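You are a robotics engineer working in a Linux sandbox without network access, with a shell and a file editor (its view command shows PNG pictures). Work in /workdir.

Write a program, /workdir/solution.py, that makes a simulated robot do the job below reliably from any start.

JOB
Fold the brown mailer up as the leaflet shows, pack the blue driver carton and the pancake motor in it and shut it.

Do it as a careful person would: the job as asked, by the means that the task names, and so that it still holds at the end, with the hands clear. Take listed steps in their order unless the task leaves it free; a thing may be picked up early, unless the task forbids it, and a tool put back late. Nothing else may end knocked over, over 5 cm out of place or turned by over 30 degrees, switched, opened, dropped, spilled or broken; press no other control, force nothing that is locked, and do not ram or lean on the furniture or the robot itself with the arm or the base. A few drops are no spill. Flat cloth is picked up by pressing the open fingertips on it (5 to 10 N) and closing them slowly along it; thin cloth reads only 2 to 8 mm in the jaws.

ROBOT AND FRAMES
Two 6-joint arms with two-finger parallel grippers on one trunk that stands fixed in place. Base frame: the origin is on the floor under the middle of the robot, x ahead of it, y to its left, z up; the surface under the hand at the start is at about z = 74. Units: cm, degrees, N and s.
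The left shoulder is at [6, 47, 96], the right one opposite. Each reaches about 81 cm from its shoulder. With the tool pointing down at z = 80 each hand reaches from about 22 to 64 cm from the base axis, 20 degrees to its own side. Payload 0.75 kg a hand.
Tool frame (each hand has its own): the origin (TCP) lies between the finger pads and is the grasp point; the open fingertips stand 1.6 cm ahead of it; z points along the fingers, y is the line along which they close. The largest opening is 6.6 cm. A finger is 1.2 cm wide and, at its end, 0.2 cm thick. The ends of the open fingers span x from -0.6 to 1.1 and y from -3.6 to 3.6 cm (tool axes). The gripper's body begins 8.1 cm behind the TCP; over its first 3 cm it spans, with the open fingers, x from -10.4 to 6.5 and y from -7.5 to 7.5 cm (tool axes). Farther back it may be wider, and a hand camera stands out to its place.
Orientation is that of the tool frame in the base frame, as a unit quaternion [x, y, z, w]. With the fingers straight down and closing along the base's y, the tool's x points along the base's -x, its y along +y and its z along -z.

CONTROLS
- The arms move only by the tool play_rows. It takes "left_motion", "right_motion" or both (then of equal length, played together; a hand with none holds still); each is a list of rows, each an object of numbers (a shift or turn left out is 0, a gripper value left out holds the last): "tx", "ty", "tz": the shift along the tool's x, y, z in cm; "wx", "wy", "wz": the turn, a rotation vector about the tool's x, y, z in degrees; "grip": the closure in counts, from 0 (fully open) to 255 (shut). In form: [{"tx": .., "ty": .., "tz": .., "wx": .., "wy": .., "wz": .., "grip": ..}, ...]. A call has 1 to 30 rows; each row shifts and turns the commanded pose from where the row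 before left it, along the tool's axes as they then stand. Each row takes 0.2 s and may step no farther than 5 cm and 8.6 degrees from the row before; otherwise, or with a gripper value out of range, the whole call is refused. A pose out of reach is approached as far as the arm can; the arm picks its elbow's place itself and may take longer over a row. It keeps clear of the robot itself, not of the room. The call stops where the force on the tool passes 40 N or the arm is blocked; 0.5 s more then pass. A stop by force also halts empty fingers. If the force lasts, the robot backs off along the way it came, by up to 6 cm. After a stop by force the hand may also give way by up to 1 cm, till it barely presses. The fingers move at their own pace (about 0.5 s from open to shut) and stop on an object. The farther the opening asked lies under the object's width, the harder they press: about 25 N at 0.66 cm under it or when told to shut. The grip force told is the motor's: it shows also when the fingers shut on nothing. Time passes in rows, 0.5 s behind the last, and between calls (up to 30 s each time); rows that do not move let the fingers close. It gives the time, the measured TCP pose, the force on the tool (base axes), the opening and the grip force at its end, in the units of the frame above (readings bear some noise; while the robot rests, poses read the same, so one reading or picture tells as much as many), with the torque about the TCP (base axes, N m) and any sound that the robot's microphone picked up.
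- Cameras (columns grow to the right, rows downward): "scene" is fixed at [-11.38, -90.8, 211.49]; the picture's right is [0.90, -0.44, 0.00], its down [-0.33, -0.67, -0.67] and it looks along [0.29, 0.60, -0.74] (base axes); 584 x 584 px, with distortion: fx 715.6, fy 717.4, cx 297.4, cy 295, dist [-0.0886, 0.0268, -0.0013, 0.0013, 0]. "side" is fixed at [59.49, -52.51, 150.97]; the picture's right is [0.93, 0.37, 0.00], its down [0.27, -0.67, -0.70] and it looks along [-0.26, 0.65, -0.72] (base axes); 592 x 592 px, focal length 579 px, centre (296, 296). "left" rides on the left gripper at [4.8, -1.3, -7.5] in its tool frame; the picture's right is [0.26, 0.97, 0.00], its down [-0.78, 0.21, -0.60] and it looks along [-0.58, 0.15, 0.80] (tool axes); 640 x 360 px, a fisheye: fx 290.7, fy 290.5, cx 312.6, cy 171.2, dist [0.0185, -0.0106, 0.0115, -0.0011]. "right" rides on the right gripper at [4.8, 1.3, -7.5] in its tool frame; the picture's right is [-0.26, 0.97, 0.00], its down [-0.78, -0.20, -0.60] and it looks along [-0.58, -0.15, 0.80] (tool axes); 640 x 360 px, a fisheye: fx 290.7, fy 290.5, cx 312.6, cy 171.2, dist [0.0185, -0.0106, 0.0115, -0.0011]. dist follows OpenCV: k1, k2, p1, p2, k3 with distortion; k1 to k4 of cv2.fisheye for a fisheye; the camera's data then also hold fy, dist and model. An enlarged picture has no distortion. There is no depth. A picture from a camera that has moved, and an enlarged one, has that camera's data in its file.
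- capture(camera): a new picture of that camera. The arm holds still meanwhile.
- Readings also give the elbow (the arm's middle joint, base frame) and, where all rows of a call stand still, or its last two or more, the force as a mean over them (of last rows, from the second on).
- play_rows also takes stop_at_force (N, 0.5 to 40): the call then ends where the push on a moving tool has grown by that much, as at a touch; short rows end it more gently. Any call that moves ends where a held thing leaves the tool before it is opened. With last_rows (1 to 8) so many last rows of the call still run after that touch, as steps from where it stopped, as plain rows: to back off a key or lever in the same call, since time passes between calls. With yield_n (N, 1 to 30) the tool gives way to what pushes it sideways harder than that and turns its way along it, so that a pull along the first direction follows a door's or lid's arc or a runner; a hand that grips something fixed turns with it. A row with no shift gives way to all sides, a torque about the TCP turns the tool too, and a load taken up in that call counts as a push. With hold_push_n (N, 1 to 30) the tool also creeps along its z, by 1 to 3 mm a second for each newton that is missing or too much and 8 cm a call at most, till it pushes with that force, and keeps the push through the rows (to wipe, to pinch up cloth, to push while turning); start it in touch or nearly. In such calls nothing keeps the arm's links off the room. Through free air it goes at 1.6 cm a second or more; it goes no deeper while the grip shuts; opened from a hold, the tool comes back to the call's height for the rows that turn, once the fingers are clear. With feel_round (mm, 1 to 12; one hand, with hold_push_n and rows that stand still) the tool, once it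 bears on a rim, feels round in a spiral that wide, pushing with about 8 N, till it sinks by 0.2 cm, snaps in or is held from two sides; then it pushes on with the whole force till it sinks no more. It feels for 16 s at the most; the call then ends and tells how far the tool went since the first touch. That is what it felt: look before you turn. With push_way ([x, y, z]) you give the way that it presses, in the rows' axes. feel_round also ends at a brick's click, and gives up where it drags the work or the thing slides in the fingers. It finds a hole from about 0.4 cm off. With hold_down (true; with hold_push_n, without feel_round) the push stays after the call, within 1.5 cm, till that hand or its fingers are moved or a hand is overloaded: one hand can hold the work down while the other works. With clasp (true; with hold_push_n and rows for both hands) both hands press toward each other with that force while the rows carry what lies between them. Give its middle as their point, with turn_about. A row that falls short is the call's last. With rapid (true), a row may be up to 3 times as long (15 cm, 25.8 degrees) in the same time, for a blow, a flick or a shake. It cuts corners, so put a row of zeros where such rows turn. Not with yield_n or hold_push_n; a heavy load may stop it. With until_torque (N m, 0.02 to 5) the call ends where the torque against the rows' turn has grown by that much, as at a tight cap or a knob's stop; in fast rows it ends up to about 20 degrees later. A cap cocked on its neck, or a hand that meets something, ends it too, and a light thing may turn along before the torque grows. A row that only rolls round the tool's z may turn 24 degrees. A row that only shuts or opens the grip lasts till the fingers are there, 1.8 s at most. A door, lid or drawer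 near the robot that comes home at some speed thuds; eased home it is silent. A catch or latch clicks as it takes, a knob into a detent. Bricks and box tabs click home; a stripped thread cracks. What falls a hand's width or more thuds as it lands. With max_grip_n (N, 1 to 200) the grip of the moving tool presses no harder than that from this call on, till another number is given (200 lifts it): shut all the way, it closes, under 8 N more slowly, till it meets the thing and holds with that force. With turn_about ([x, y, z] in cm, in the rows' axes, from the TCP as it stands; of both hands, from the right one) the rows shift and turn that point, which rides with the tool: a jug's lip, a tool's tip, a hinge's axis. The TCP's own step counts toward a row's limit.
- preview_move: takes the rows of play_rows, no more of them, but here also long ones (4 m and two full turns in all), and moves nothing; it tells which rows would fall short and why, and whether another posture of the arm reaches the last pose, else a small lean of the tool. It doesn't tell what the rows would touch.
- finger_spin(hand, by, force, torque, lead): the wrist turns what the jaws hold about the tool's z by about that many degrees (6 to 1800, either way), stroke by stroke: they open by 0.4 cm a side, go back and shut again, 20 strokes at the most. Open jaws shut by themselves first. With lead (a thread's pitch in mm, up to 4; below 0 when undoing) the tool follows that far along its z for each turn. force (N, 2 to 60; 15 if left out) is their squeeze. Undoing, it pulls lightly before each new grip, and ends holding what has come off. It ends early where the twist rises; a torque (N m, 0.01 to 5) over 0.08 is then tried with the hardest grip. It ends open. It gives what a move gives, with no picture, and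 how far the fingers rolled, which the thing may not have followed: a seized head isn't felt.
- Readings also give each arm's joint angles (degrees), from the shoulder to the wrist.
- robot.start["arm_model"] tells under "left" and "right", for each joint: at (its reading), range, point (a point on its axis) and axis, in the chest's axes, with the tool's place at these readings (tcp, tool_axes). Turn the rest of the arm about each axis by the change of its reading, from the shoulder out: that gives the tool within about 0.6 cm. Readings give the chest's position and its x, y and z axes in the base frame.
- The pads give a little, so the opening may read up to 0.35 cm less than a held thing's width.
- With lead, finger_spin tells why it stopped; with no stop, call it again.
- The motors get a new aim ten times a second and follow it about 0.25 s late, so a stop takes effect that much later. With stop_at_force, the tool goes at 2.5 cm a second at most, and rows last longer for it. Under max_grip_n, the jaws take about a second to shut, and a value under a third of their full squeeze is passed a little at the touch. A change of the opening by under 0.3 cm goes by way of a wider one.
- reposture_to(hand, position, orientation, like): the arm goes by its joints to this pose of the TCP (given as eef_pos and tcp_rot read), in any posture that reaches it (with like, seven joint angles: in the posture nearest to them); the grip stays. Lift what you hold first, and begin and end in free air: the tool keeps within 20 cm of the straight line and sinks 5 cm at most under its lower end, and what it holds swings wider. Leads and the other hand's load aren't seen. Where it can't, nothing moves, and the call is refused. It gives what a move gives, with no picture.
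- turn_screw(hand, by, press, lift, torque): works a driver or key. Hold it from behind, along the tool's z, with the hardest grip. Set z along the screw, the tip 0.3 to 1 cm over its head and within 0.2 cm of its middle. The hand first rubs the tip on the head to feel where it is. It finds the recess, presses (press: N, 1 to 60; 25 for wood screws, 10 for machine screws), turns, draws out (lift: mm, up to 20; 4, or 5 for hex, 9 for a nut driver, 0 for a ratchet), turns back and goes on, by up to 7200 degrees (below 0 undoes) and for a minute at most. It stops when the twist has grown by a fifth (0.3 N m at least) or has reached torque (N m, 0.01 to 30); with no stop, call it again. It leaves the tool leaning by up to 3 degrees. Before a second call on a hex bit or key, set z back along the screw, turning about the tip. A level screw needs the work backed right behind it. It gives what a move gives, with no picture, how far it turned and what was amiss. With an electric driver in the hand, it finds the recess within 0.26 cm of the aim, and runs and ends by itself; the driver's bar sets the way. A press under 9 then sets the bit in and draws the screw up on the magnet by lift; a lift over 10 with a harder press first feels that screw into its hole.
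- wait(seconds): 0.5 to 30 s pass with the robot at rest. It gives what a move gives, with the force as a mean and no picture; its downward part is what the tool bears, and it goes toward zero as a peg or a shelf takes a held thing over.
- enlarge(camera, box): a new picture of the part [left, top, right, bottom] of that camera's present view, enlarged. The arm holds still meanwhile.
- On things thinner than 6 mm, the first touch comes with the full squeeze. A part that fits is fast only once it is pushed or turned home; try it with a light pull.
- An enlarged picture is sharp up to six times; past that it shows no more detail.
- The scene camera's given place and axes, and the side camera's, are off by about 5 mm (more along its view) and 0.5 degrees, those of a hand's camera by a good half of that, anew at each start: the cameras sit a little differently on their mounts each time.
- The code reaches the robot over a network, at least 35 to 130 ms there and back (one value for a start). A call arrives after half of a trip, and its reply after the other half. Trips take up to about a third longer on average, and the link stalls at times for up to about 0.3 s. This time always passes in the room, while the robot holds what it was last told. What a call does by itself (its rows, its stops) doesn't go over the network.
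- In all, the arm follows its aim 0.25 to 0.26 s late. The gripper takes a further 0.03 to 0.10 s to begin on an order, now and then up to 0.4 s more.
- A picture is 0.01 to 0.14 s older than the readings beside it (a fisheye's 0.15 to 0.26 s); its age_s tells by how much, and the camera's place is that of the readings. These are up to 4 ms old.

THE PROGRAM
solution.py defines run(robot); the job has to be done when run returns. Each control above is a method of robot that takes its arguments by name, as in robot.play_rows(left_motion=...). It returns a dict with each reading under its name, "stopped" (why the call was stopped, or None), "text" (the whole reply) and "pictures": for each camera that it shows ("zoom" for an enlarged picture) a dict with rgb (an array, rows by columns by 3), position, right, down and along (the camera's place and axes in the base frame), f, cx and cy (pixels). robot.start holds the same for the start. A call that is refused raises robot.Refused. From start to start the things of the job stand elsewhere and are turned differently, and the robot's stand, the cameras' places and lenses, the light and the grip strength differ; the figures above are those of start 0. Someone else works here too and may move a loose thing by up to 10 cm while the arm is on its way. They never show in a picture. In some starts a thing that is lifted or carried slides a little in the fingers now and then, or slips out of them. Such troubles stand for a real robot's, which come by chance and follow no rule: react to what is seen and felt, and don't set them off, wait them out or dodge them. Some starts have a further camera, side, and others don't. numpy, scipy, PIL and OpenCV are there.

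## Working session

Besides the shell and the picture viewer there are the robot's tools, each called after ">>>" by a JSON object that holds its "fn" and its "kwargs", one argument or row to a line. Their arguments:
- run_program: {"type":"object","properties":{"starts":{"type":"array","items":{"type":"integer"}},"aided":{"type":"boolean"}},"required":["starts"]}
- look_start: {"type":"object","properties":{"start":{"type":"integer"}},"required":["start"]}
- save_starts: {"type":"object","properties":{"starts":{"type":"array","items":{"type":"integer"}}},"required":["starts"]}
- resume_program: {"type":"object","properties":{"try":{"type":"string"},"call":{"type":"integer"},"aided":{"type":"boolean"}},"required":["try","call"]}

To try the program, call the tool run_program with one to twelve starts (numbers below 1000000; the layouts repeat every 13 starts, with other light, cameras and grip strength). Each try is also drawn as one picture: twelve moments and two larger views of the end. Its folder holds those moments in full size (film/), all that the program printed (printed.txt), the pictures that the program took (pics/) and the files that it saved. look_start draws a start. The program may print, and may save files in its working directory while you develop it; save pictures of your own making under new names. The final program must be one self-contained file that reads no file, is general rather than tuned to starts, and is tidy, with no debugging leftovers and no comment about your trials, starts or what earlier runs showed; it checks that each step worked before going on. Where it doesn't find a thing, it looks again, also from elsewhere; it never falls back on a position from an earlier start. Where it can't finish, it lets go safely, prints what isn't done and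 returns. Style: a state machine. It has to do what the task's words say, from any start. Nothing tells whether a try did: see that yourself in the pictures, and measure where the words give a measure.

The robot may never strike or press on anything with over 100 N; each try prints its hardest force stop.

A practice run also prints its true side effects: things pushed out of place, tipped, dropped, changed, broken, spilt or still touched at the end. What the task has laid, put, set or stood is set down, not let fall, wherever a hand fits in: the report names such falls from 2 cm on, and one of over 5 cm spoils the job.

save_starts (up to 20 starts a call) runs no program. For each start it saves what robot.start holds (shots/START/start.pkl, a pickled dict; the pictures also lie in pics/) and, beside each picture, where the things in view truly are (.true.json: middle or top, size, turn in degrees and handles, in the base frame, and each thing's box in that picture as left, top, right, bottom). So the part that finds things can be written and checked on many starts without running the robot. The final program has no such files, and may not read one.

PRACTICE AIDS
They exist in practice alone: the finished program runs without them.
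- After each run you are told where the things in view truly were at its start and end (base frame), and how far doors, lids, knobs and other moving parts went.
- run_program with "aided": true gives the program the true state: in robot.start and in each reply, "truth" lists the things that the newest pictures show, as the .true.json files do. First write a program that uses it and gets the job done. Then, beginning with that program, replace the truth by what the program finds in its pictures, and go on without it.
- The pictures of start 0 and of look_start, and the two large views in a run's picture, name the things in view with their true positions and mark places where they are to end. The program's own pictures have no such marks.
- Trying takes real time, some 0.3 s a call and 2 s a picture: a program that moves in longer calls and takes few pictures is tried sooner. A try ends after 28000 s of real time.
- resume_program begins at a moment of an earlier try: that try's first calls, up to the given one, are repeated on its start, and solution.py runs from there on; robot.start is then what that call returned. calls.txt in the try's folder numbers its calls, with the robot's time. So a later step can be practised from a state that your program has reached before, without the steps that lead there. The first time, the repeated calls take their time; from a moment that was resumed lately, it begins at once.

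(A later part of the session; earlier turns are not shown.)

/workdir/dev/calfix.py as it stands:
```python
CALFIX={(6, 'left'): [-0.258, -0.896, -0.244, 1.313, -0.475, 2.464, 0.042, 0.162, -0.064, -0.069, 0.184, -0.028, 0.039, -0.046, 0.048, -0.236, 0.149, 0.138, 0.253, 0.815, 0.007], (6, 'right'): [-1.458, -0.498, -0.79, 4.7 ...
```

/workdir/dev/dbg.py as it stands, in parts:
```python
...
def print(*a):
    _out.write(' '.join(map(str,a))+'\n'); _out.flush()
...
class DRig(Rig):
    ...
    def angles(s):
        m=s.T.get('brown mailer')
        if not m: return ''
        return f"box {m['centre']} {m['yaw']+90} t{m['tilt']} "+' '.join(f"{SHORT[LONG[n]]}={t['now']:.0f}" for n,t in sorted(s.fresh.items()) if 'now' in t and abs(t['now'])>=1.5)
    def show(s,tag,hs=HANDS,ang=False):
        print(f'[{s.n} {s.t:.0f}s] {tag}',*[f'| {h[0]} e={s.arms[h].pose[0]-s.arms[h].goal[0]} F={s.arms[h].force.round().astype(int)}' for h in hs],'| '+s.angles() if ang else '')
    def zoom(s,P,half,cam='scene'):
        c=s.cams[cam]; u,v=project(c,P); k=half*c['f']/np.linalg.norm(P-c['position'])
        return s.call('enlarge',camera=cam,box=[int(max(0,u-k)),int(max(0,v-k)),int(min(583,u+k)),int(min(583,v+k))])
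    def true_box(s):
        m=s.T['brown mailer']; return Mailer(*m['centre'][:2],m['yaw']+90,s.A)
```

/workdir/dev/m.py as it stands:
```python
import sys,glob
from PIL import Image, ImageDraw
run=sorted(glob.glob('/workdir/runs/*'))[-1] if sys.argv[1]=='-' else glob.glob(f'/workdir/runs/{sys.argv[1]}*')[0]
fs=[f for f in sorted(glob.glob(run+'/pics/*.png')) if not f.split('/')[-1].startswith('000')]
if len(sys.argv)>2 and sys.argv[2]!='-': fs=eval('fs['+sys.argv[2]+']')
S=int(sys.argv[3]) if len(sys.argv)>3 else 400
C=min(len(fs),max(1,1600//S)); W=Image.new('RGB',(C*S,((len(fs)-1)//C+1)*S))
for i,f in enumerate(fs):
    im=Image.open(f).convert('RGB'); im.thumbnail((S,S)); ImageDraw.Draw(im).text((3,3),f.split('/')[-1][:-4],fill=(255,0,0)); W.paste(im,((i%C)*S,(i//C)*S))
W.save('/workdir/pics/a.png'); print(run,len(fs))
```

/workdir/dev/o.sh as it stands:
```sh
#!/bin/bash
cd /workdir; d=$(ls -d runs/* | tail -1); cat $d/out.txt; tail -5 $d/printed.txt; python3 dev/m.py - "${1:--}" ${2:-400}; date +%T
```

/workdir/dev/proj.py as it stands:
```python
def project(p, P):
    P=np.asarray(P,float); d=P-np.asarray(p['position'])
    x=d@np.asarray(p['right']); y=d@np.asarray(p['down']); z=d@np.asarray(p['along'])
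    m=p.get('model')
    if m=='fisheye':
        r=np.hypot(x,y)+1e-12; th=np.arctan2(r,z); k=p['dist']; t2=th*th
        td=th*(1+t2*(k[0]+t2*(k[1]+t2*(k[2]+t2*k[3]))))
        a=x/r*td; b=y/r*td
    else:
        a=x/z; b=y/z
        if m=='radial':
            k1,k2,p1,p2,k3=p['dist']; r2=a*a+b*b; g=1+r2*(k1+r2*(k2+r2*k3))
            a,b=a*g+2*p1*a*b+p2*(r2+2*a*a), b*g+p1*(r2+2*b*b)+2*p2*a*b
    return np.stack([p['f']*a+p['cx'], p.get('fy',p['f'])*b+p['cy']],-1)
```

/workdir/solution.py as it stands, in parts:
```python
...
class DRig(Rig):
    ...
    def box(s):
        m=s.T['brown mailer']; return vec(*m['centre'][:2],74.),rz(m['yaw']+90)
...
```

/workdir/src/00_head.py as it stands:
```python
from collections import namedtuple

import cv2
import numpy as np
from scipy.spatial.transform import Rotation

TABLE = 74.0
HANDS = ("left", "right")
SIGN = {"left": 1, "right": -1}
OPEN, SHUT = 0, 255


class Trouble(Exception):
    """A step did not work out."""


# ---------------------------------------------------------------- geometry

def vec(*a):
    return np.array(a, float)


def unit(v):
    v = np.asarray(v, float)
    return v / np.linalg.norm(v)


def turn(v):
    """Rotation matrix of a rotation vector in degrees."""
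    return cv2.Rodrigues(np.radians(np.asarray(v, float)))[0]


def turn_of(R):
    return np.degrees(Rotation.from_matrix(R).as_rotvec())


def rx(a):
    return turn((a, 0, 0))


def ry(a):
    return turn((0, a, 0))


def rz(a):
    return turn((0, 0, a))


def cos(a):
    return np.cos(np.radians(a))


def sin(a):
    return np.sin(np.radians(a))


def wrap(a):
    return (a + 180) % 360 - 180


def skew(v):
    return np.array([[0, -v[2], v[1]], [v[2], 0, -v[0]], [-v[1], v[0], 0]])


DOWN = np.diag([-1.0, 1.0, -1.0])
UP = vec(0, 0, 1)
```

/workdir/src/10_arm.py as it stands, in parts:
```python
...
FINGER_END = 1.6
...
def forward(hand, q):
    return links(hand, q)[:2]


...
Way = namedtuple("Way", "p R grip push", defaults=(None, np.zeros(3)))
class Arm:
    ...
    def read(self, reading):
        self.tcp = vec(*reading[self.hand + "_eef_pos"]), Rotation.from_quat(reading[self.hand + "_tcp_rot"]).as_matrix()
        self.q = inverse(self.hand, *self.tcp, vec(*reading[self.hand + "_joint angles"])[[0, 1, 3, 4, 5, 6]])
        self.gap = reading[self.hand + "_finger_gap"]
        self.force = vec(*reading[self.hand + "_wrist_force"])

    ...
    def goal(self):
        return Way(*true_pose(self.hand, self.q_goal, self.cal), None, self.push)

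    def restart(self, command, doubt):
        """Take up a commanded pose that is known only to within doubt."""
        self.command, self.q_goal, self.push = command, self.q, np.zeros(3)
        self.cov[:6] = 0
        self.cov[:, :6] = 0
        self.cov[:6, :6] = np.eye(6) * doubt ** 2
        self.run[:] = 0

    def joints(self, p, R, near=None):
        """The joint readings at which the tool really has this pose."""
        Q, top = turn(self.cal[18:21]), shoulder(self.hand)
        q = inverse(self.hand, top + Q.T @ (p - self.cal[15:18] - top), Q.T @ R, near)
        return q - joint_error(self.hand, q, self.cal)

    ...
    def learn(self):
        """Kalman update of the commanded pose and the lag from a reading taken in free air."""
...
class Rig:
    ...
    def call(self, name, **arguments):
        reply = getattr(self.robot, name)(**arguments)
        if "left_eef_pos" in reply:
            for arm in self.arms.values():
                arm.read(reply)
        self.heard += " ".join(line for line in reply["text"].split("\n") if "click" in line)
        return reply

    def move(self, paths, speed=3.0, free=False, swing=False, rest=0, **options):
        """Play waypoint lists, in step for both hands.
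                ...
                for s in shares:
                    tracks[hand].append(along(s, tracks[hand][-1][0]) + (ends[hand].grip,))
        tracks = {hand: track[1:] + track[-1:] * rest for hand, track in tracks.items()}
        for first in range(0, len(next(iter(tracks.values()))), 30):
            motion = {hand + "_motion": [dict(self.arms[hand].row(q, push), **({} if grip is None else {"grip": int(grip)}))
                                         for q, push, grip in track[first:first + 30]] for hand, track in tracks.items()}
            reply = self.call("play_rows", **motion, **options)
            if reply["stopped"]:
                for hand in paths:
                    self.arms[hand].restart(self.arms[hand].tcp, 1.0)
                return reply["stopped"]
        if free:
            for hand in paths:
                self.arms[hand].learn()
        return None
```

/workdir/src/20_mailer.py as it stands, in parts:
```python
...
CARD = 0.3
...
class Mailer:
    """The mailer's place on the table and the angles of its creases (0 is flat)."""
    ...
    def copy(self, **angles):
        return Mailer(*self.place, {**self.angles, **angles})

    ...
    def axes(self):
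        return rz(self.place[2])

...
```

```bash
cd /workdir && cat dev/model.py | head -70; ls runs; cat runs/017_start7/out.txt | head -60; cat shots/7/pics/000_scene.true.json | head -c 2500
```

```text
TABLE=74.0; CARD=0.3
def _panels():
    P={}
    def add(n,parent,piv,axis,out,hinges): P[n]=dict(parent=parent,piv=A(*piv,0),axis=A(*axis,0),out=np.array(out,float),hinges=hinges)
    add('floor',None,(0,0),(0,0),[(-5.9,-9.83),(5.9,-9.83),(5.9,9.83),(-5.9,9.83)],(0,1,2,3))
    add('F','floor',(-5.9,0),(0,1),[(-5.9,-9.48),(-5.9,9.48),(-12.19,9.48),(-12.19,1.05),(-11.45,.74),(-11.14,0),(-11.45,-.74),(-12.19,-1.05),(-12.19,-9.48)],(0,1,8))
    add('B','floor',(5.9,0),(0,-1),[(5.9,-9.48),(12.23,-9.48),(12.23,9.48),(5.9,9.48)],(0,1,2,3))
    add('lid','B',(12.23,0),(0,-1),[(12.23,-8.72),(23.65,-8.72),(23.65,8.72),(12.23,8.72)],(0,1,2,3))
    add('tuck','lid',(23.65,0),(0,-1),[(23.65,-8.27),(27.4,-8.27),(28.4,-8.0),(29.1,-7.3),(29.38,-6.3),(29.38,6.3),(29.1,7.3),(28.4,8.0),(27.4,8.27),(23.65,8.27)],(9,))
    for S,m in (('L',1),('R',-1)):
        side=lambda pts:[(u,m*v) for u,v in pts]
        ear=[(6.23,9.48),(12.03,9.48),(11.82,12.55),(10.4,15.08),(6.65,15.08),(6.23,14.62)]
        add(S+'fe','F',(-9,m*9.48),(m,0),side([(-u,v) for u,v in ear]),(0,))
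        add(S+'be','B',(9,m*9.48),(m,0),side(ear),(0,))
        add(S+'o','floor',(0,m*9.83),(m,0),side([(-6.05,9.83),(6.05,9.83),(6.05,16.14),(-6.05,16.14)]),(0,2))
        add(S+'t',S+'o',(0,m*16.14),(m,0),side([(-5.68,16.14),(5.68,16.14),(5.68,16.82),(-5.68,16.82)]),(0,2))
        add(S+'i',S+'t',(0,m*16.82),(m,0),side([(-5.68,16.82),(5.68,16.82),(5.35,23.0),(4.28,23.0),(4.1,23.33),(2.2,23.33),(2.03,23.0),(-2.03,23.0),(-2.2,23.33),(-4.1,23.33),(-4.28,23.0),(-5.35,23.0)]),(0,))
        add(S+'w','lid',(18,m*8.72),(m,0),side([(12.48,8.72),(23.07,8.72),(21.15,14.15),(17.35,14.15),(15.4,12.9),(13.8,11.5),(12.8,10.05)]),(0,))
    return P
PANELS=_panels(); HINGES=[n for n in PANELS if n!='floor']
def chain(n): return [] if n=='floor' else chain(PANELS[n]['parent'])+[n]
class Mailer:
    def __init__(s,x,y,yaw,ang=None):
        s.pose=A(x,y,yaw); s.ang={n:0. for n in HINGES}; s.ang.update(ang or {})
    def copy(s): return Mailer(*s.pose,s.ang)
    def frames(s):
        F={'floor':(Rz(s.pose[2]),A(s.pose[0],s.pose[1],TABLE+CARD/2))}
        for n in HINGES:
            p=PANELS[n]; R,t=F[p['parent']]; Q=rv(p['axis']*s.ang[n]); F[n]=(R@Q,t+R@(p['piv']-Q@p['piv']))
        return F
def inside(poly,q):
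    x,y=q[:,0,None],q[:,1,None]; a,b=poly,np.roll(poly,-1,0)
    c=((a[:,1]>y)!=(b[:,1]>y))&(x<(b[:,0]-a[:,0])*(y-a[:,1])/(b[:,1]-a[:,1]+1e-12)+a[:,0])
    return c.sum(1)%2==1
def rim(n,step):
    p=PANELS[n]; o=p['out']; pts=[]
    for i in range(len(o)):
        a,b=o[i],o[(i+1)%len(o)]; L=np.linalg.norm(b-a)
        if L<.8: continue
        t=(b-a)/L; nn=A(t[1],-t[0])
        if inside(o,((a+b)/2+.05*nn)[None])[0]: nn=-nn
        k=max(1,int((L-.4)/step))
        for f in (np.arange(k)+.5)/k: pts.append([*(a+t*(.2+f*(L-.4))),*t,*nn,i in p['hinges']])
    return np.array(pts) if pts else np.zeros((0,7))
RIMS={n:rim(n,.6) for n in PANELS}
def draw(pic,M,col=(0,255,0),img=None):
    img=pic['rgb'].copy() if img is None else img
    for n,(R,t) in M.frames().items():
        o=PANELS[n]['out']; o=np.vstack([o,o[:1]]); o=np.vstack([np.linspace(a,b,8) for a,b in zip(o[:-1],o[1:])])
        side=np.sign((pic['position']-t)@R[:,2])
        P=np.c_[o,np.full(len(o),side*CARD/2)]@R.T+t
        if ((P-pic['position'])@pic['along']).min()<-3: continue
        cv2.polylines(img,[(project(pic,P)*16).round().astype(np.int32)],False,col,1,cv2.LINE_AA,4)
    return img
def moved(pic,d,about):
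    Q=rv(d[3:]); p=dict(pic); p['position']=about+d[:3]+Q@(pic['position']-about)
    for k in ('right','down','along'): p[k]=Q@pic[k]
    return p
002_start5
003_start5
004_start6
005_start6
005_start7
006_start7
007_start7
008_start7
009_start7
010_start7
011_start7
012_start7
013_start7
014_start7
015_start7
016_start7
017_start7
[4] warm | l e=[ 0.02 -0.1   0.04] F=[-6  2  1] | r e=[-0.09  0.03  0.04] F=[-2 -1  3] 
[7] 0 0 z-0.1 | l e=[ 0.1  -0.03  0.43] F=[-1  4 19] | r e=[-0.03 -0.14  0.37] F=[-4 -9 12] 
[8] 0 0 z-0.5 | l e=[ 0.11 -0.02  0.81] F=[-7  8 31] | r e=[-0.01 -0.13  0.74] F=[ -9 -16  19] 
[9] dv 0.5 | l e=[ 0.19 -0.5   0.85] F=[ 1 -3 10] | r e=[-0.07  0.38  0.79] F=[3 7 2] 
STOP 10 stopped in row 5 (left hand): the force on the tool passed its limit at 40 N (the readings are from after the 
[10] dv -0.5 | l e=[0. 0. 0.] F=[-3  1  6] | r e=[0. 0. 0.] F=[3 4 3] 
[12] up | l e=[ 0.08 -0.09  0.34] F=[ 5 -5 -6] | r e=[0.21 0.33 1.1 ] F=[ 6 10 -4] | box [30.2, 9.3, 74.2] 11.0 t0 Lt=1
[15] 25 0 z-0.1 | l e=[ 0.31 -0.17  0.51] F=[-10  10  22] | r e=[0.41 0.14 0.43] F=[-4 -6  8] 
[16] 25 0 z-0.5 | l e=[ 0.42 -0.26  0.87] F=[-16  16  33] | r e=[0.56 0.14 0.78] F=[ -5 -10  14] 
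[17] dv 0.5 | l e=[ 0.47 -0.71  0.9 ] F=[ 1 -2  7] | r e=[0.34 0.48 0.84] F=[ 4  6 -1] 
STOP 18 stopped in row 4 (left hand): the force on the tool passed its limit at 48 N (the readings are from after the 
[18] dv -0.5 | l e=[0. 0. 0.] F=[-1  2  5] | r e=[0. 0. 0.] F=[6 6 2] 
[20] up | l e=[ 0.13 -0.1   0.24] F=[ 5 -3 -6] | r e=[0.06 0.11 0.67] F=[ 5  7 -6] | box [30.6, 8.9, 74.2] 11.0 t0 Lt=1
   NOTE 21 left hand out of reach, approached as far as the arm can: row 3 (row 3: the arm can't take that pose from this posture; short by 0.8 cm and 4.0 degrees)
   NOTE 22 left hand out of reach, approached as far as the arm can: row 1 (row 1: the arm can't take that pose from this posture; short by 1.8 cm and 8.0 degrees)
[23] 10 25 z-0.1 | l e=[0.23 0.27 2.57] F=[-2  2  2] | r e=[0.74 1.2  2.29] F=[-3 -6  4] 
[24] 10 25 z-0.5 | l e=[0.17 0.3  2.59] F=[-2  4  4] | r e=[0.73 1.25 2.25] F=[-4 -7  3] 
[25] dv 0.5 | l e=[0.24 0.11 2.51] F=[ 3 -4 -6] | r e=[0.61 1.14 1.87] F=[ 4  9 -6] 
   NOTE 26 left hand out of reach, approached as far as the arm can: row 2 (row 2: the arm can't take that pose from this posture; short by 0.3 cm and 1.0 degrees)
[26] dv -0.5 | l e=[0.3  0.77 2.65] F=[0 1 4] | r e=[0.8  0.59 2.15] F=[-4 -7  3] 
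   NOTE 27 left hand out of reach, approached as far as the arm can: row 1 (row 1: the arm can't take that pose from this posture; short by 1.7 cm and 0.0 degrees)
[28] up | l e=[ 0.77  0.79 -0.91] F=[ 3 -6 -5] | r e=[0.81 0.71 0.2 ] F=[ 4  8 -7] | box [30.6, 8.9, 74.2] 11.0 t0 Lt=1
[31] down | l e=[ 0.99 -1.28  0.49] F=[-1  2  6] | r e=[0.8  1.09 0.7 ] F=[0 0 3] | box [30.8, 8.7, 74.1] 11.0 t0 Lt=1
[33] dragged | l e=[-0.6  -1.24  0.39] F=[-8  6 13] | r e=[0.9  0.84 0.41] F=[ 7  6 -4] | box [33.0, 5.9, 74.1] -5.0 t0 Lt=1
[35] up | l e=[-0.27 -0.43 -0.52] F=[ 2 -1 -6] | r e=[ 0.23  0.39 -0.01] F=[ 4  3 -6] | box [33.0, 6.0, 74.2] -5.0 t0 Lt=1
{"time_s": 0.0, "things": [{"name": "brown mailer", "centre": [30.1, 9.2, 74.1], "size": [19.6, 11.8, 0.3], "yaw": -80.0, "tilt": 0, "foot_top_z": [74.0, 74.3], "box": [259, 278, 346, 359]}, {"name": "blue driver carton", "centre": [46.9, 43.0, 74.9], "size": [7.2, 4.6, 1.8], "yaw": -20.0, "tilt": 0, "foot_top_z": [74.0, 75.8], "box": [427, 262, 459, 291]}, {"name": "brown mailer inside", "top": [30.5, 9.3, 74.3], "size": [15.2, 9.1], "yaw": -80.0}, {"name": "pancake motor", "centre": [35.3, -25.2, 74.9], "size": [4.8, 4.8, 1.8], "yaw": -84.0, "tilt": 0, "foot_top_z": [74.0, 75.8], "box": [188, 415, 213, 441]}, {"name": "brown mailer left lid wing", "centre": [45.8, 23.3, 74.1], "handles": [[46.6, 25.7, 74.1]], "moves": "turns", "axis": [0.98, 0.18, 0.0], "pivot": [46.0, 21.0, 74.1], "now": 0.0, "shut_open": [90.0, 0.0], "box": [367, 311, 409, 338]}, {"name": "brown mailer right outer wall", "centre": [32.4, -3.6, 74.1], "moves": "turns", "axis": [-0.98, -0.18, 0.0], "pivot": [31.9, -0.5, 74.1], "now": -0.0, "shut_open": [90.0, 0.0], "box": [240, 332, 299, 380]}, {"name": "brown mailer right front ear", "centre": [23.5, -4.3, 74.1],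 "handles": [[24.2, -6.3, 74.1]], "moves": "turns", "axis": [-0.98, -0.18, 0.0], "pivot": [22.8, -1.7, 74.1], "now": -0.0, "shut_open": [90.0, 0.0], "box": [229, 319, 258, 347]}, {"name": "brown mailer right wall top", "centre": [33.0, -7.0, 74.1], "moves": "turns", "axis": [-0.98, -0.18, 0.0], "pivot": [33.0, -6.7, 74.1], "now": 0.0, "shut_open": [90.0, 0.0], "box": [241, 352, 282, 381]}, {"name": "brown mailer left back ear", "centre": [36.7, 22.7, 74.1], "handles": [[35.9, 24.7, 74.1]], "moves": "turns", "axis": [0.98, 0.18, 0.0], "pivot": [37.4, 20.2, 74.1], "now": 0.0, "shut_open": [90.0, 0.0], "box": [347, 288, 372, 313]}, {"name": "brown mailer right inner wall", "centre": [33.7, -10.4, 74.1], "handles": [[34.1, -12.7, 74.1]], "moves": "turns", "axis": [-0.98, -0.18, 0.0], "pivot": [33.1, -7.3, 74.1], "now": 0.0, "shut_open": [90.0, 0.0], "box": [223, 355, 280, 402]}, {"name": "brown mailer front wall", "centre": [21.2, 7.6, 74.1], "moves": "turns", "axis": [-0.18, 0.98, 0.0], "pivot": [24.3, 8.2, 74.1], "now": 0.0, "shut_open": [90.0, 0.0], "box": [239, 268, 305, 331]}, {"name": "brown mailer right back ear", "centre": [41.0, -1.1, 74.1], "handles": [[41.0, -3.2, 74.1]], "moves": "turns", "axis": [-0.98, -0.18, 0.0], "pivot": [40.8, 1.5, 74.1], "now": 0.0, "shut_open": [90.0, 0.0], "box": [288, 358, 323, 387]}, {"name": 
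```

```bash
cd /workdir && cat > dev/b.sh <<'E'
#!/bin/bash
cd /workdir; cat src/00_head.py src/10_arm.py src/20_mailer.py dev/proj.py dev/calfix.py dev/dbg.py src/40_job.py "$@" > solution.py
E
cat >> dev/dbg.py <<'E'
MOCK=False
class Eyes(DRig):
    START=7
    def __init__(s,robot):
        DRig.__init__(s,robot); robot.job=s; s.moving=set(); s.box=Mailer(34,8.5,0)
        if not MOCK:
            for h in HANDS: s.arms[h].cal=np.array(CALFIX[(s.START,h)])
            if 'brown mailer' in s.T: s.box=s.true_box()
    def look(s,tag='',P=(0,0,3),half=22,cam='scene',hs=(),keep=False):
        if MOCK: return
        if cam in HANDS or cam not in s.cams:
            r=s.call('capture',camera=cam)
            if cam not in HANDS: s.cams[cam]={k:v for k,v in r['pictures'][cam].items() if k!='rgb'}
        else: s.zoom(s.box.point(*P),half,cam)
        s.show(tag,hs,True)
        if not keep and 'brown mailer' in s.T:
            b=s.true_box(); s.box=Mailer(*b.place,{**s.box.angles,**s.A})
    def peek(s,*a,**k): s.look(*a,keep=True,**k)
E
cat > src/40_job.py <<'E'


# ---------------------------------------------------------------- the job
# Poses are written for the left hand in the mailer's axes and mirrored for the right one.

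WIDE = 6.6
TIP = vec(0.4, 0, FINGER_END)
WORK_PLACE = vec(34, 8.5, 0)


def tilt(out=0, back=0, spin=0):
    """Fingers down, the hand spun about them and then leaning to its own side and toward the robot."""
    return turn((-out, -back, 0)) @ rz(spin) @ DOWN


def pad(gap):
    """The end of one finger's pad; the sign of gap picks the finger."""
    return TIP + vec(0, gap / 2, 0)


def closure(gap):
    return 255 * (1 - gap / WIDE)


def other(hand):
    return HANDS[hand == "left"]


class Job(Eyes):
    def way(self, hand, point, attitude, tip=TIP, grip=None, push=(0, 0, 0), off=0):
        """The pose that puts the tool's point tip there, or off cm short of it."""
        M = np.diag([1, SIGN[hand], 1])
        R = self.box.axes @ M @ attitude @ M
        return Way(self.box.point(*M @ point) - R @ M @ tip - off * R[:, 2], R, grip, self.box.axes @ M @ push)

    def where(self, hand, tip=TIP):
        """Where the tool's point tip is, in the terms of way."""
        M = np.diag([1, SIGN[hand], 1])
        p, R = self.arms[hand].pose
        return M @ self.box.axes.T @ (p + R @ M @ tip - self.box.point(0, 0, 0))

    def go(self, hand, path, speed=3.0, **options):
        return self.move({hand: path}, speed, **options)

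    def park(self, hand, grip=None):
        return self.way(hand, (-2, 27, 14), tilt(), grip=grip)

    def press(self, spots, force, tip=TIP):
        """Set the hands down on {hand: (point, attitude)} from just above and bear on it."""
        self.move({hand: self.way(hand, point + 0.7 * UP, attitude, tip) for hand, (point, attitude) in spots.items()}, 2, free=True)
        self.move({hand: [self.way(hand, point, attitude, tip), self.way(hand, point - 0.1 * UP, attitude, tip, push=-6 * UP)]
                   for hand, (point, attitude) in spots.items()}, 0.4)
        found = {hand: vec(*point[:2], self.where(hand, tip)[2]) for hand, (point, _) in spots.items()}
        self.show(f'touch {found}', spots)
        self.move({hand: self.way(hand, found[hand], spots[hand][1], tip, push=-force * UP) for hand in spots}, 0.5)
        self.show('pressed', spots)
        return found

    def lift(self, hands, by=3.0):
        goals = {hand: self.arms[hand].goal for hand in hands}
        self.move({hand: [Way(goal.p + 0.3 * UP, goal.R), Way(goal.p + by * UP, goal.R)] for hand, goal in goals.items()}, 1.5, free=True)

    def drag(self):
        spot, attitude = vec(0, 13, CARD), tilt(10)
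        self.move({hand: self.way(hand, spot + 5 * UP, attitude, grip=SHUT) for hand in HANDS}, 4, free=True, swing=True)
        found = self.press(dict.fromkeys(HANDS, (spot, attitude)), 10)
        self.box.place = WORK_PLACE.copy()
        self.move({hand: self.way(hand, found[hand], attitude, push=-10 * UP) for hand in HANDS}, 0.6, rest=1)
        self.lift(HANDS, 5)
        self.look('dragged')

    def hold(self, hand, spot, attitude, force=15):
        self.go(hand, self.way(hand, vec(*spot, 8), attitude, grip=SHUT), 4, free=True, swing=True)
        self.press({hand: (vec(*spot, CARD), attitude)}, force)

    def front_wall(self):
        hand, v, finger = "left", 4, pad(-WIDE)
        def arc(angle, r):
            return vec(-5.9 - r * cos(angle), v, CARD / 2 + r * sin(angle))
        self.hold("right", (3.5, 3), tilt(30))
        self.look('held')
        attitude = tilt(8, 6, -90)
        self.go(hand, self.way(hand, (-13.1, v, 4), attitude, finger, OPEN), 4, free=True, swing=True)
        self.press({hand: (vec(-13.1, v, 0), attitude)}, 2, finger)
        self.go(hand, self.arms[hand].goal._replace(grip=SHUT), rest=6, max_grip_n=7)
        gap = self.arms[hand].gap
        self.peek(f'hooked {gap}', (-10, v, 2), 8, hs=HANDS)
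        finger = pad(-gap)
        start = self.where(hand, finger)
        for a0, a1 in ((0, 15), (15, 30), (30, 50)):
            self.go(hand, [self.way(hand, start + arc(a, 6.29) - arc(0, 6.29), tilt(8, 6 + a * 0.3, -90), finger) for a in np.linspace(a0, a1, 4)[1:]], 0.4)
            self.peek(f'raised {a1} {self.arms[hand].gap}', (-10, v, 2), 8, hs=HANDS)
        gap = self.arms[hand].gap
        finger, attitude = pad(-gap), tilt(8, 21, -90)
        self.go(hand, [self.way(hand, arc(70, 5.0), attitude, finger, closure(gap))], 0.6, max_grip_n=200)
        self.peek(f'under {self.arms[hand].gap}', (-6, v, 2), 10, hs=HANDS)
        self.go(hand, [self.way(hand, arc(a, 5.0), tilt(8, 21 - (a - 70) / 4, -90), finger) for a in np.linspace(70, 150, 9)[1:]], 1, rest=12)
        self.peek('over', (-6, v, 2), 10, hs=HANDS)
        self.go(hand, [self.way(hand, arc(a, 5.0), tilt(8, 21 - (a - 70) / 4, -90), finger) for a in np.linspace(150, 70, 9)[1:]] + [self.way(hand, arc(70, 5) + 5 * UP, attitude, finger)], 1.5, free=True)
        self.box.angles["front"] = 88
        self.look('front done')
E
cat > dev/r.py <<'E'

def run(robot):
    j=Job(robot)
    if not MOCK: j.drag()
    j.moving={'front'}
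    j.front_wall()
E
dev/b.sh dev/r.py && python3 dev/mock.py -v
```

```text
1 front_wall:507/hold:500 [53 44 70 26 44 37] 
2 hold:501/press:477 [53 52 71 31 37 31] 
3 hold:501/press:478 [53 53 71 31 36 30] 
4 hold:501/press:482 [53 53 71 31 36 30] 
5 front_wall:510 [ 63  20 119  -3  32 -24] 
6 front_wall:511/press:477 [ 63  25 119  -4  26 -23] l fingers-stand 0.5
7 front_wall:511/press:478 [ 63  26 119  -4  25 -23] l fingers-stand 0.4; l rail-stand 0.9
8 front_wall:511/press:482 [ 63  26 119  -4  25 -23] l fingers-stand 0.4; l rail-stand 0.9
9 front_wall:512 [ 63  26 119  -4  25 -23] l rail-stand 0.9
10 front_wall:518 [ 66  23 121 -15  25 -12] l rail-stand 1.1
11 front_wall:518 [ 67  21 121 -25  26  -2] 
12 front_wall:518 [ 68  19 122 -36  28   9] 
13 front_wall:522 [ 68  19 122 -37  28  10] 
14 front_wall:524 [ 51  29 106   7  39 -44] hands 1.1
15 front_wall:526 [ 68  12 120 -29  36   0] 
time 32 calls 15
```

>>> {"fn": "run_program", "kwargs": {
  "starts": [7],
  "aided": true
}}

```text
start 7: the program ran to its end; ended at 52 s after 30 calls; force stops 1, the hardest at 40 N; side effects: spares box is still touched; picture: runs/018_start7/film.png
truly, at the start (base frame, cm): brown mailer middle [30.1, 9.2, 74.1], turned -80.0 degrees; blue driver carton middle [46.9, 43.0, 74.9], turned -20.0 degrees; brown mailer inside top [30.5, 9.3, 74.3], turned -80.0 degrees; pancake motor middle [35.3, -25.2, 74.9], turned -84.0 degrees; brown mailer left lid wing middle [45.8, 23.3, 74.1], turned to 0.0 degrees (shut 90.0, open 0.0); brown mailer right outer wall middle [32.4, -3.6, 74.1], turned to -0.0 degrees (shut 90.0, open 0.0); brown mailer right front ear middle [23.5, -4.3, 74.1], turned to -0.0 degrees (shut 90.0, open 0.0); brown mailer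 right wall top middle [33.0, -7.0, 74.1], turned to 0.0 degrees (shut 90.0, open 0.0); brown mailer left back ear middle [36.7, 22.7, 74.1], turned to 0.0 degrees (shut 90.0, open 0.0); brown mailer right inner wall middle [33.7, -10.4, 74.1], turned to 0.0 degrees (shut 90.0, open 0.0); brown mailer front wall middle [21.2, 7.6, 74.1], turned to 0.0 degrees (shut 90.0, open 0.0); brown mailer right back ear middle [41.0, -1.1, 74.1], turned to 0.0 degrees (shut 90.0, open 0.0); brown mailer left inner wall middle [26.5, 28.8, 74.1], turned to 0.0 degrees (shut 90.0, open 0.0); brown mailer left wall top middle [27.2, 25.4, 74.1], turned to 0.0 degrees (shut 90.0, open 0.0); brown mailer back wall middle [39.0, 10.8, 74.1], turned to -0.0 degrees (shut 90.0, open 0.0); brown mailer left outer wall middle [27.8, 22.0, 74.1], turned to -0.0 degrees (shut 90.0, open 0.0)
truly, at the end (base frame, cm): brown mailer middle [30.6, 9.2, 74.1], turned -80.0 degrees; blue driver carton middle [46.9, 43.0, 74.9], turned -20.0 degrees; brown mailer inside top [31.0, 9.3, 74.3], turned -80.0 degrees; pancake motor middle [35.3, -25.2, 74.9], turned -84.0 degrees; brown mailer back wall middle [39.5, 10.8, 74.1], turned to -0.0 degrees (shut 90.0, open 0.0); brown mailer right back ear middle [41.4, -1.2, 74.2], turned to 0.0 degrees (shut 90.0, open 0.0); brown mailer right outer wall middle [32.7, -3.6, 74.1], turned to -0.0 degrees (shut 90.0, open 0.0); brown mailer right wall top middle [33.3, -7.0, 74.2], turned to 0.3 degrees (shut 90.0, open 0.0); brown mailer front wall middle [21.7, 7.7, 74.2], turned to 0.0 degrees (shut 90.0, open 0.0); brown mailer lid middle [48.3, 12.2, 74.1], turned to 0.0 degrees (shut 90.0, open 0.0); brown mailer right front ear middle [23.8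, -4.2, 74.2], turned to 0.0 degrees (shut 90.0, open 0.0); brown mailer right lid wing middle [50.2, 1.4, 74.2], turned to 0.0 degrees (shut 90.0, open 0.0); brown mailer left back ear middle [37.3, 22.7, 74.2], turned to 0.0 degrees (shut 90.0, open 0.0); brown mailer right inner wall middle [33.9, -10.4, 74.2], turned to -0.0 degrees (shut 90.0, open 0.0); brown mailer left outer wall middle [28.4, 22.1, 74.1], turned to -0.0 degrees (shut 90.0, open 0.0); brown mailer left front ear middle [19.8, 19.7, 74.2], turned to 0.0 degrees (shut 90.0, open 0.0)
truly, parts that move: brown mailer left lid wing turns from 90 (shut) to 0 (open) degrees: 0 at the start, 0 to 0 on the way, 0 at the end; brown mailer right outer wall turns from 90 (shut) to 0 (open) degrees: -0 at the start, -0 to -0 on the way, -0 at the end; brown mailer right front ear turns from 90 (shut) to 0 (open) degrees: -0 at the start, -0 to -0 on the way, 0 at the end; brown mailer right wall top turns from 90 (shut) to 0 (open) degrees: 0 at the start, 0 to 0.3 on the way, 0.3 at the end; brown mailer left back ear turns from 90 (shut) to 0 (open) degrees: 0 at the start, 0 to 0 on the way, 0 at the end; brown mailer right inner wall turns from 90 (shut) to 0 (open) degrees: 0 at the start, 0 to 0 on the way, -0 at the end; brown mailer front wall turns from 90 (shut) to 0 (open) degrees: 0 at the start, 0 to 0.1 on the way, 0 at the end; brown mailer right back ear turns from 90 (shut) to 0 (open) degrees: 0 at the start, 0 to 0 on the way, 0 at the end
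```

```bash
cd /workdir && dev/o.sh - 400
```

```text
[3 6s] touch {'left': array([ 0.  , 13.  ,  0.35]), 'right': array([ 0.  , 13.  ,  0.27])} | l e=[-0.03  0.13  0.15] F=[-4  4 16] | r e=[-0.11 -0.22  0.07] F=[-5 -7 15] 
[4 7s] pressed | l e=[-0.06  0.13  0.03] F=[ 4 -2 -1] | r e=[-0.11 -0.22  0.01] F=[-1 -3 13] 
STOP 5 stopped in row 5 (left hand): the force on the tool passed its limit at 40 N (the readings are from after the 
[7 11s] dragged | box [30.5, 9.2, 74.1] 10.0 t0 
[10 16s] touch {'right': array([3.5 , 3.  , 0.28])} | r e=[-0.03  0.14  0.08] F=[-1 -2 13] 
[11 17s] pressed | r e=[-0.03  0.15  0.  ] F=[6 8 8] 
[12 17s] held | box [30.6, 9.2, 74.1] 10.0 t0 
STOP 13 stopped in row 10 (left hand): the arm was blocked (arm near the robot's body); the commanded pose is now the 
   NOTE 14 left hand out of reach, approached as far as the arm can: row 2 (row 2: the arm would meet the robot's body; short by 1.4 cm and 6.0 degrees)
   NOTE 15 left hand out of reach, approached as far as the arm can: row 1 (row 1: the arm would meet the robot's body; short by 5.0 cm and 8.0 degrees)
[15 21s] touch {'left': array([-13.1 ,   4.  ,   4.51])} | l e=[3.54 2.99 4.27] F=[-2  4  3] 
[16 24s] pressed | l e=[4.03 3.21 4.6 ] F=[ 1  0 -6] 
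[18 30s] hooked 0.09 | l e=[4.15 3.1  4.84] F=[ 0 -1 -4] | r e=[-0.02  0.17  0.04] F=[-1 -1  1] | box [30.6, 9.2, 74.1] 10.0 t0 
[20 35s] raised 15 0.09 | l e=[3.05 5.37 4.16] F=[ 1  0 -6] | r e=[-0.01  0.18  0.04] F=[0 0 1] | box [30.6, 9.2, 74.1] 10.0 t0 
[22 37s] raised 30 0.09 | l e=[3.09 5.66 4.07] F=[ 1  0 -5] | r e=[-0.01  0.18  0.04] F=[0 0 0] | box [30.6, 9.2, 74.1] 10.0 t0 
[24 39s] raised 50 0.09 | l e=[2.99 6.34 3.95] F=[ 1 -2 -5] | r e=[-0.01  0.18  0.04] F=[0 0 0] | box [30.6, 9.2, 74.1] 10.0 t0 
[26 44s] under 0.09 | l e=[3.82 3.91 4.47] F=[-1  6  2] | r e=[-0.01  0.18  0.04] F=[0 0 0] | box [30.6, 9.2, 74.1] 10.0 t0 
[28 48s] over | l e=[2.46 6.37 3.81] F=[-2  1  3] | r e=[-0.01  0.18  0.04] F=[1 0 0] | box [30.6, 9.2, 74.1] 10.0 t0 
[30 52s] front done | box [30.6, 9.2, 74.1] 10.0 t0 
/workdir/runs/018_start7 9
19:16:12
```

View /workdir/pics/a.png

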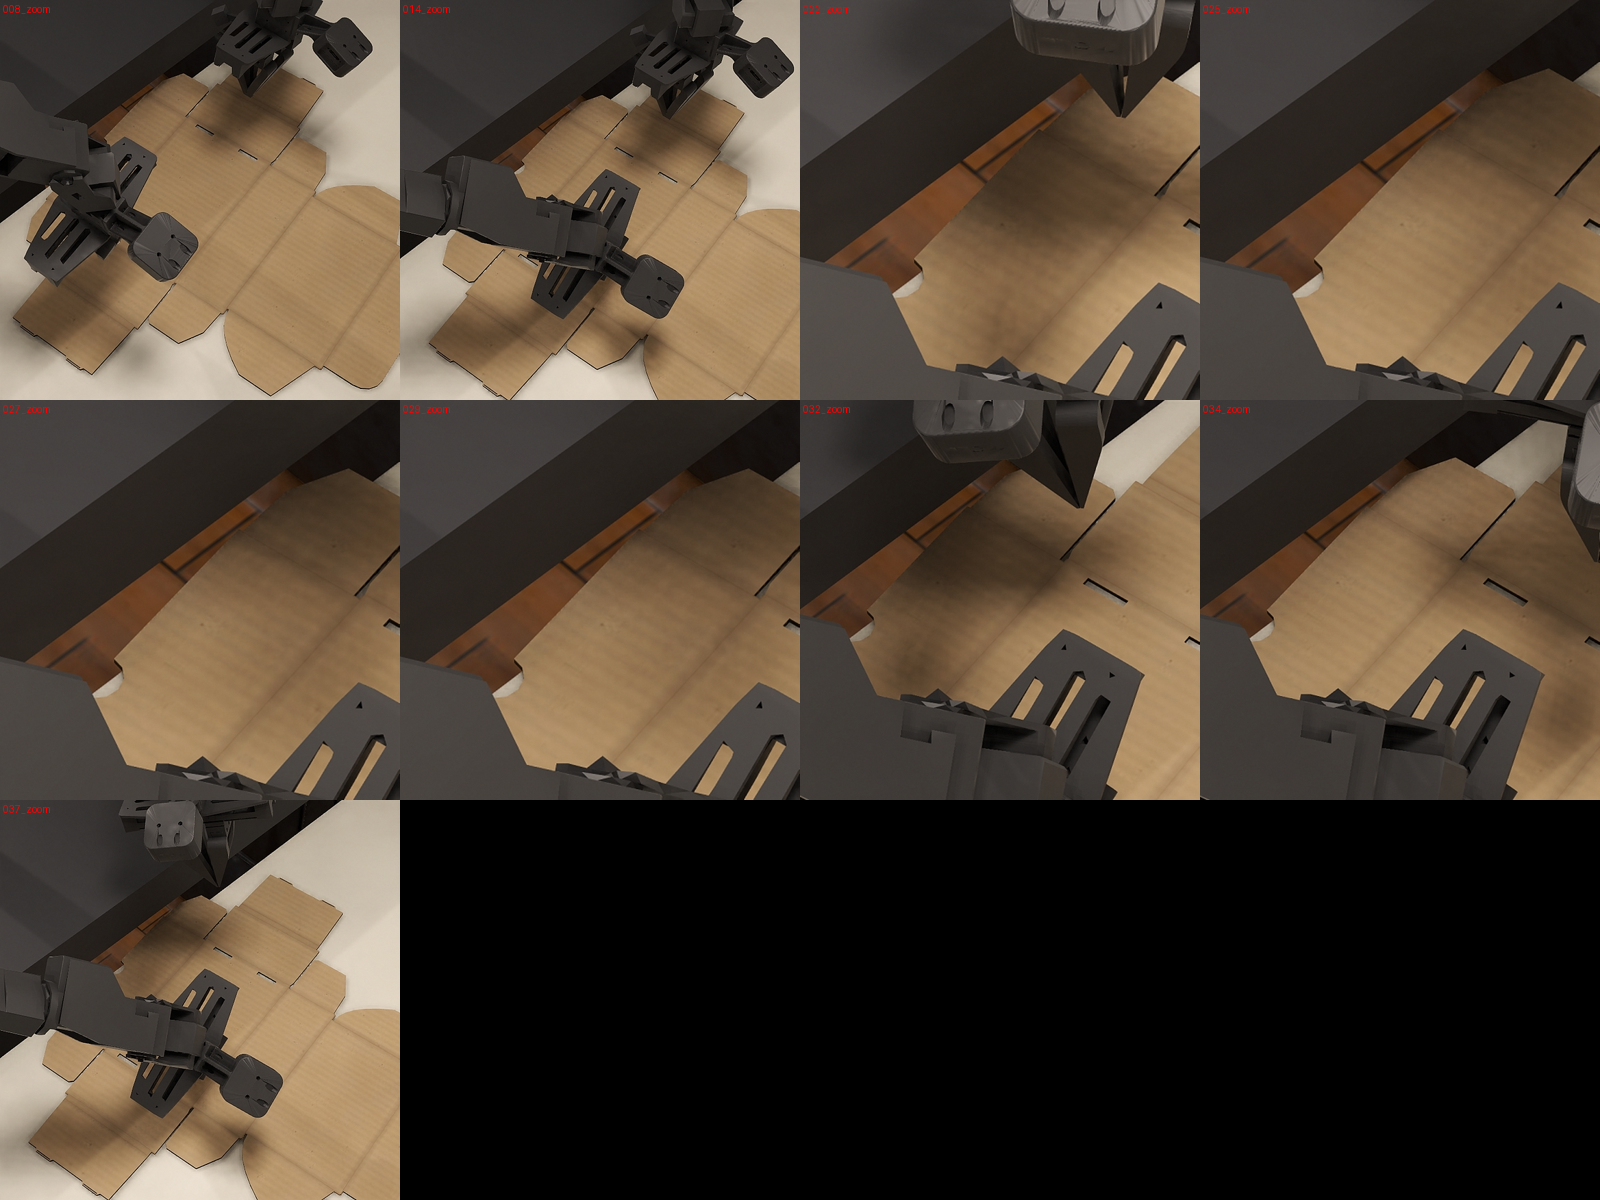

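```bash
cd /workdir && grep -h "hold\|at 90" runs/01[3-6]*/out.txt | head -8; python3 - <<'E'
import re
s=open('src/10_arm.py').read()
s=s.replace('''                for hand in paths:
                    self.arms[hand].restart(self.arms[hand].tcp, 1.0)
''','''                for arm in self.arms.values():
                    arm.restart(arm.tcp, 1.0)
''')
s=s.replace('''        if free:
            for hand in paths:
                self.arms[hand].learn()
''','''        for hand in paths:
            if "hold_push_n" in options:
                self.arms[hand].cov[:3, :3] += np.eye(3)
            if free:
                self.arms[hand].learn()
''')
open('src/10_arm.py','w').write(s)
E
cat > dev/r.py <<'E'

def run(robot):
    j=Job(robot); j.go('right',j.park('right'),4,swing=True,free=True)
    real=j.box; j.box=Mailer(34,8.5,0); a=j.arms['left']
    j.go('left',j.way('left',(-6,4,10),tilt(8,6,-90),pad(-WIDE),OPEN),4,swing=True,free=True)
    for att in ((8,6,-90),(0,0,-90),(8,-5,-90),(8,20,-90),(0,0,0),(20,10,0)):
      for z in (0,3):
        p,R=a.command; w=j.way('left',(-6,4,z),tilt(*att),pad(-WIDE)); p1,R1=forward('left',a.joints(w.p,w.R))
        rows=[dict(zip(("tx","ty","tz","wx","wy","wz"),map(float,np.r_[R.T@(p1-p),turn_of(R.T@R1)])))]+[dict(zip(("tx","ty","tz"),map(float,R1.T@vec(-.5,0,0))))]*24
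        r=robot.preview_move(left_motion=rows); print(att,z,r['text'][:260])
    j.box=real
    spot, attitude = vec(0, 13, CARD), tilt(10)
    j.move({hand: j.way(hand, spot + 5 * UP, attitude, grip=SHUT) for hand in HANDS}, 4, free=True, swing=True)
    j.move({hand: j.way(hand, spot + .7 * UP, attitude) for hand in HANDS}, 2, free=True)
    j.move({hand: j.way(hand, spot, attitude) for hand in HANDS}, .4)
    j.move({hand: j.way(hand, spot, attitude) for hand in HANDS}, .4,rest=5,hold_push_n=6); j.show('push',ang=True)
    j.box.place = WORK_PLACE.copy()
    j.move({hand: j.way(hand, spot, attitude) for hand in HANDS}, 0.3, rest=2,hold_push_n=6); j.peek('drag',hs=HANDS)
    j.lift(HANDS,5); j.look('up',hs=HANDS)
    j.lift(HANDS,1); j.show('up')
E
dev/b.sh dev/r.py
```

```text
[31] at 90 | l e=[-0.03  0.02  0.01] F=[-6  4  2] | box [31.2, -1.1, 74.2] 7.0 t0 Lbe=9 Ri=1 Rt=1
[17] hold | l e=[-0.21 -0.13  0.  ] F=[ 2 -1  2] | r e=[0.05 0.55 0.89] F=[-4 -7 11] | box [30.5, 9.4, 74.1] 10.0 t0 Lbe=7
[34] at 90 | l e=[ 0.07  0.19 -0.01] F=[-1  0 -6] | box [30.7, 9.5, 74.1] 9.0 t0 Lbe=87
42.5 at 90 dwell 0 87.5 [30.6, 9.5, 74.1]
47.8 at 90 dwell 0 87.3 [30.6, 9.6, 74.1]
58.6 at 90 dwell 5 89.0 [30.6, 9.6, 74.1]
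89.5 at 90 dwell 25 91.5 [30.7, 9.7, 74.1]
```

>>> {"fn": "run_program", "kwargs": {
  "starts": [7],
  "aided": true
}}

```text
start 7: the program ran to its end; ended at 25 s after 23 calls; force stops 0; side effects: none; picture: runs/019_start7/film.png
truly, at the start (base frame, cm): brown mailer middle [30.1, 9.2, 74.1], turned -80.0 degrees; blue driver carton middle [46.9, 43.0, 74.9], turned -20.0 degrees; brown mailer inside top [30.5, 9.3, 74.3], turned -80.0 degrees; pancake motor middle [35.3, -25.2, 74.9], turned -84.0 degrees; brown mailer left lid wing middle [45.8, 23.3, 74.1], turned to 0.0 degrees (shut 90.0, open 0.0); brown mailer right outer wall middle [32.4, -3.6, 74.1], turned to -0.0 degrees (shut 90.0, open 0.0); brown mailer right front ear middle [23.5, -4.3, 74.1], turned to -0.0 degrees (shut 90.0, open 0.0); brown mailer right wall top middle [33.0, -7.0, 74.1], turned to 0.0 degrees (shut 90.0, open 0.0); brown mailer left back ear middle [36.7, 22.7, 74.1], turned to 0.0 degrees (shut 90.0, open 0.0); brown mailer right inner wall middle [33.7, -10.4, 74.1], turned to 0.0 degrees (shut 90.0, open 0.0); brown mailer front wall middle [21.2, 7.6, 74.1], turned to 0.0 degrees (shut 90.0, open 0.0); brown mailer right back ear middle [41.0, -1.1, 74.1], turned to 0.0 degrees (shut 90.0, open 0.0); brown mailer left inner wall middle [26.5, 28.8, 74.1], turned to 0.0 degrees (shut 90.0, open 0.0); brown mailer left wall top middle [27.2, 25.4, 74.1], turned to 0.0 degrees (shut 90.0, open 0.0); brown mailer back wall middle [39.0, 10.8, 74.1], turned to -0.0 degrees (shut 90.0, open 0.0); brown mailer left outer wall middle [27.8, 22.0, 74.1], turned to -0.0 degrees (shut 90.0, open 0.0)
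truly, at the end (base frame, cm): brown mailer middle [33.2, 9.0, 74.2], turned -86.0 degrees; blue driver carton middle [46.9, 43.0, 74.9], turned -20.0 degrees; brown mailer inside top [33.6, 9.0, 74.3], turned -86.0 degrees; pancake motor middle [35.3, -25.2, 74.9], turned -84.0 degrees; brown mailer right outer wall middle [34.1, -4.0, 74.1], turned to -0.0 degrees (shut 90.0, open 0.0); brown mailer left outer wall middle [32.3, 21.9, 74.2], turned to 0.0 degrees (shut 90.0, open 0.0); brown mailer right wall top middle [34.3, -7.5, 74.2], turned to 0.2 degrees (shut 90.0, open 0.0); brown mailer left wall top middle [32.1, 25.4, 74.2], turned to 0.2 degrees (shut 90.0, open 0.0); brown mailer right inner wall middle [34.6, -10.9, 74.2], turned to -0.0 degrees (shut 90.0, open 0.0); brown mailer left back ear middle [41.3, 21.7, 74.2], turned to 0.0 degrees (shut 90.0, open 0.0); brown mailer left inner wall middle [31.9, 28.8, 74.2], turned to -0.0 degrees (shut 90.0, open 0.0); brown mailer right back ear middle [42.9, -2.5, 74.2], turned to 0.0 degrees (shut 90.0, open 0.0); brown mailer right front ear middle [25.1, -3.7, 74.2], turned to 0.0 degrees (shut 90.0, open 0.0); brown mailer left front ear middle [23.5, 20.4, 74.2], turned to 0.0 degrees (shut 90.0, open 0.0); brown mailer back wall middle [42.3, 9.6, 74.2], turned to 0.0 degrees (shut 90.0, open 0.0); brown mailer left lid wing middle [50.4, 21.2, 74.2], turned to 0.0 degrees (shut 90.0, open 0.0)
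truly, parts that move: brown mailer left lid wing turns from 90 (shut) to 0 (open) degrees: 0 at the start, 0 to 0 on the way, 0 at the end; brown mailer right outer wall turns from 90 (shut) to 0 (open) degrees: -0 at the start, -0 to -0 on the way, -0 at the end; brown mailer right front ear turns from 90 (shut) to 0 (open) degrees: -0 at the start, -0 to -0 on the way, 0 at the end; brown mailer right wall top turns from 90 (shut) to 0 (open) degrees: 0 at the start, 0 to 0.2 on the way, 0.2 at the end; brown mailer left back ear turns from 90 (shut) to 0 (open) degrees: 0 at the start, 0 to 0 on the way, 0 at the end; brown mailer right inner wall turns from 90 (shut) to 0 (open) degrees: 0 at the start, 0 to 0 on the way, -0 at the end; brown mailer front wall turns from 90 (shut) to 0 (open) degrees: 0 at the start, 0 to 0 on the way, 0 at the end; brown mailer right back ear turns from 90 (shut) to 0 (open) degrees: 0 at the start, 0 to 0 on the way, 0 at the end
```

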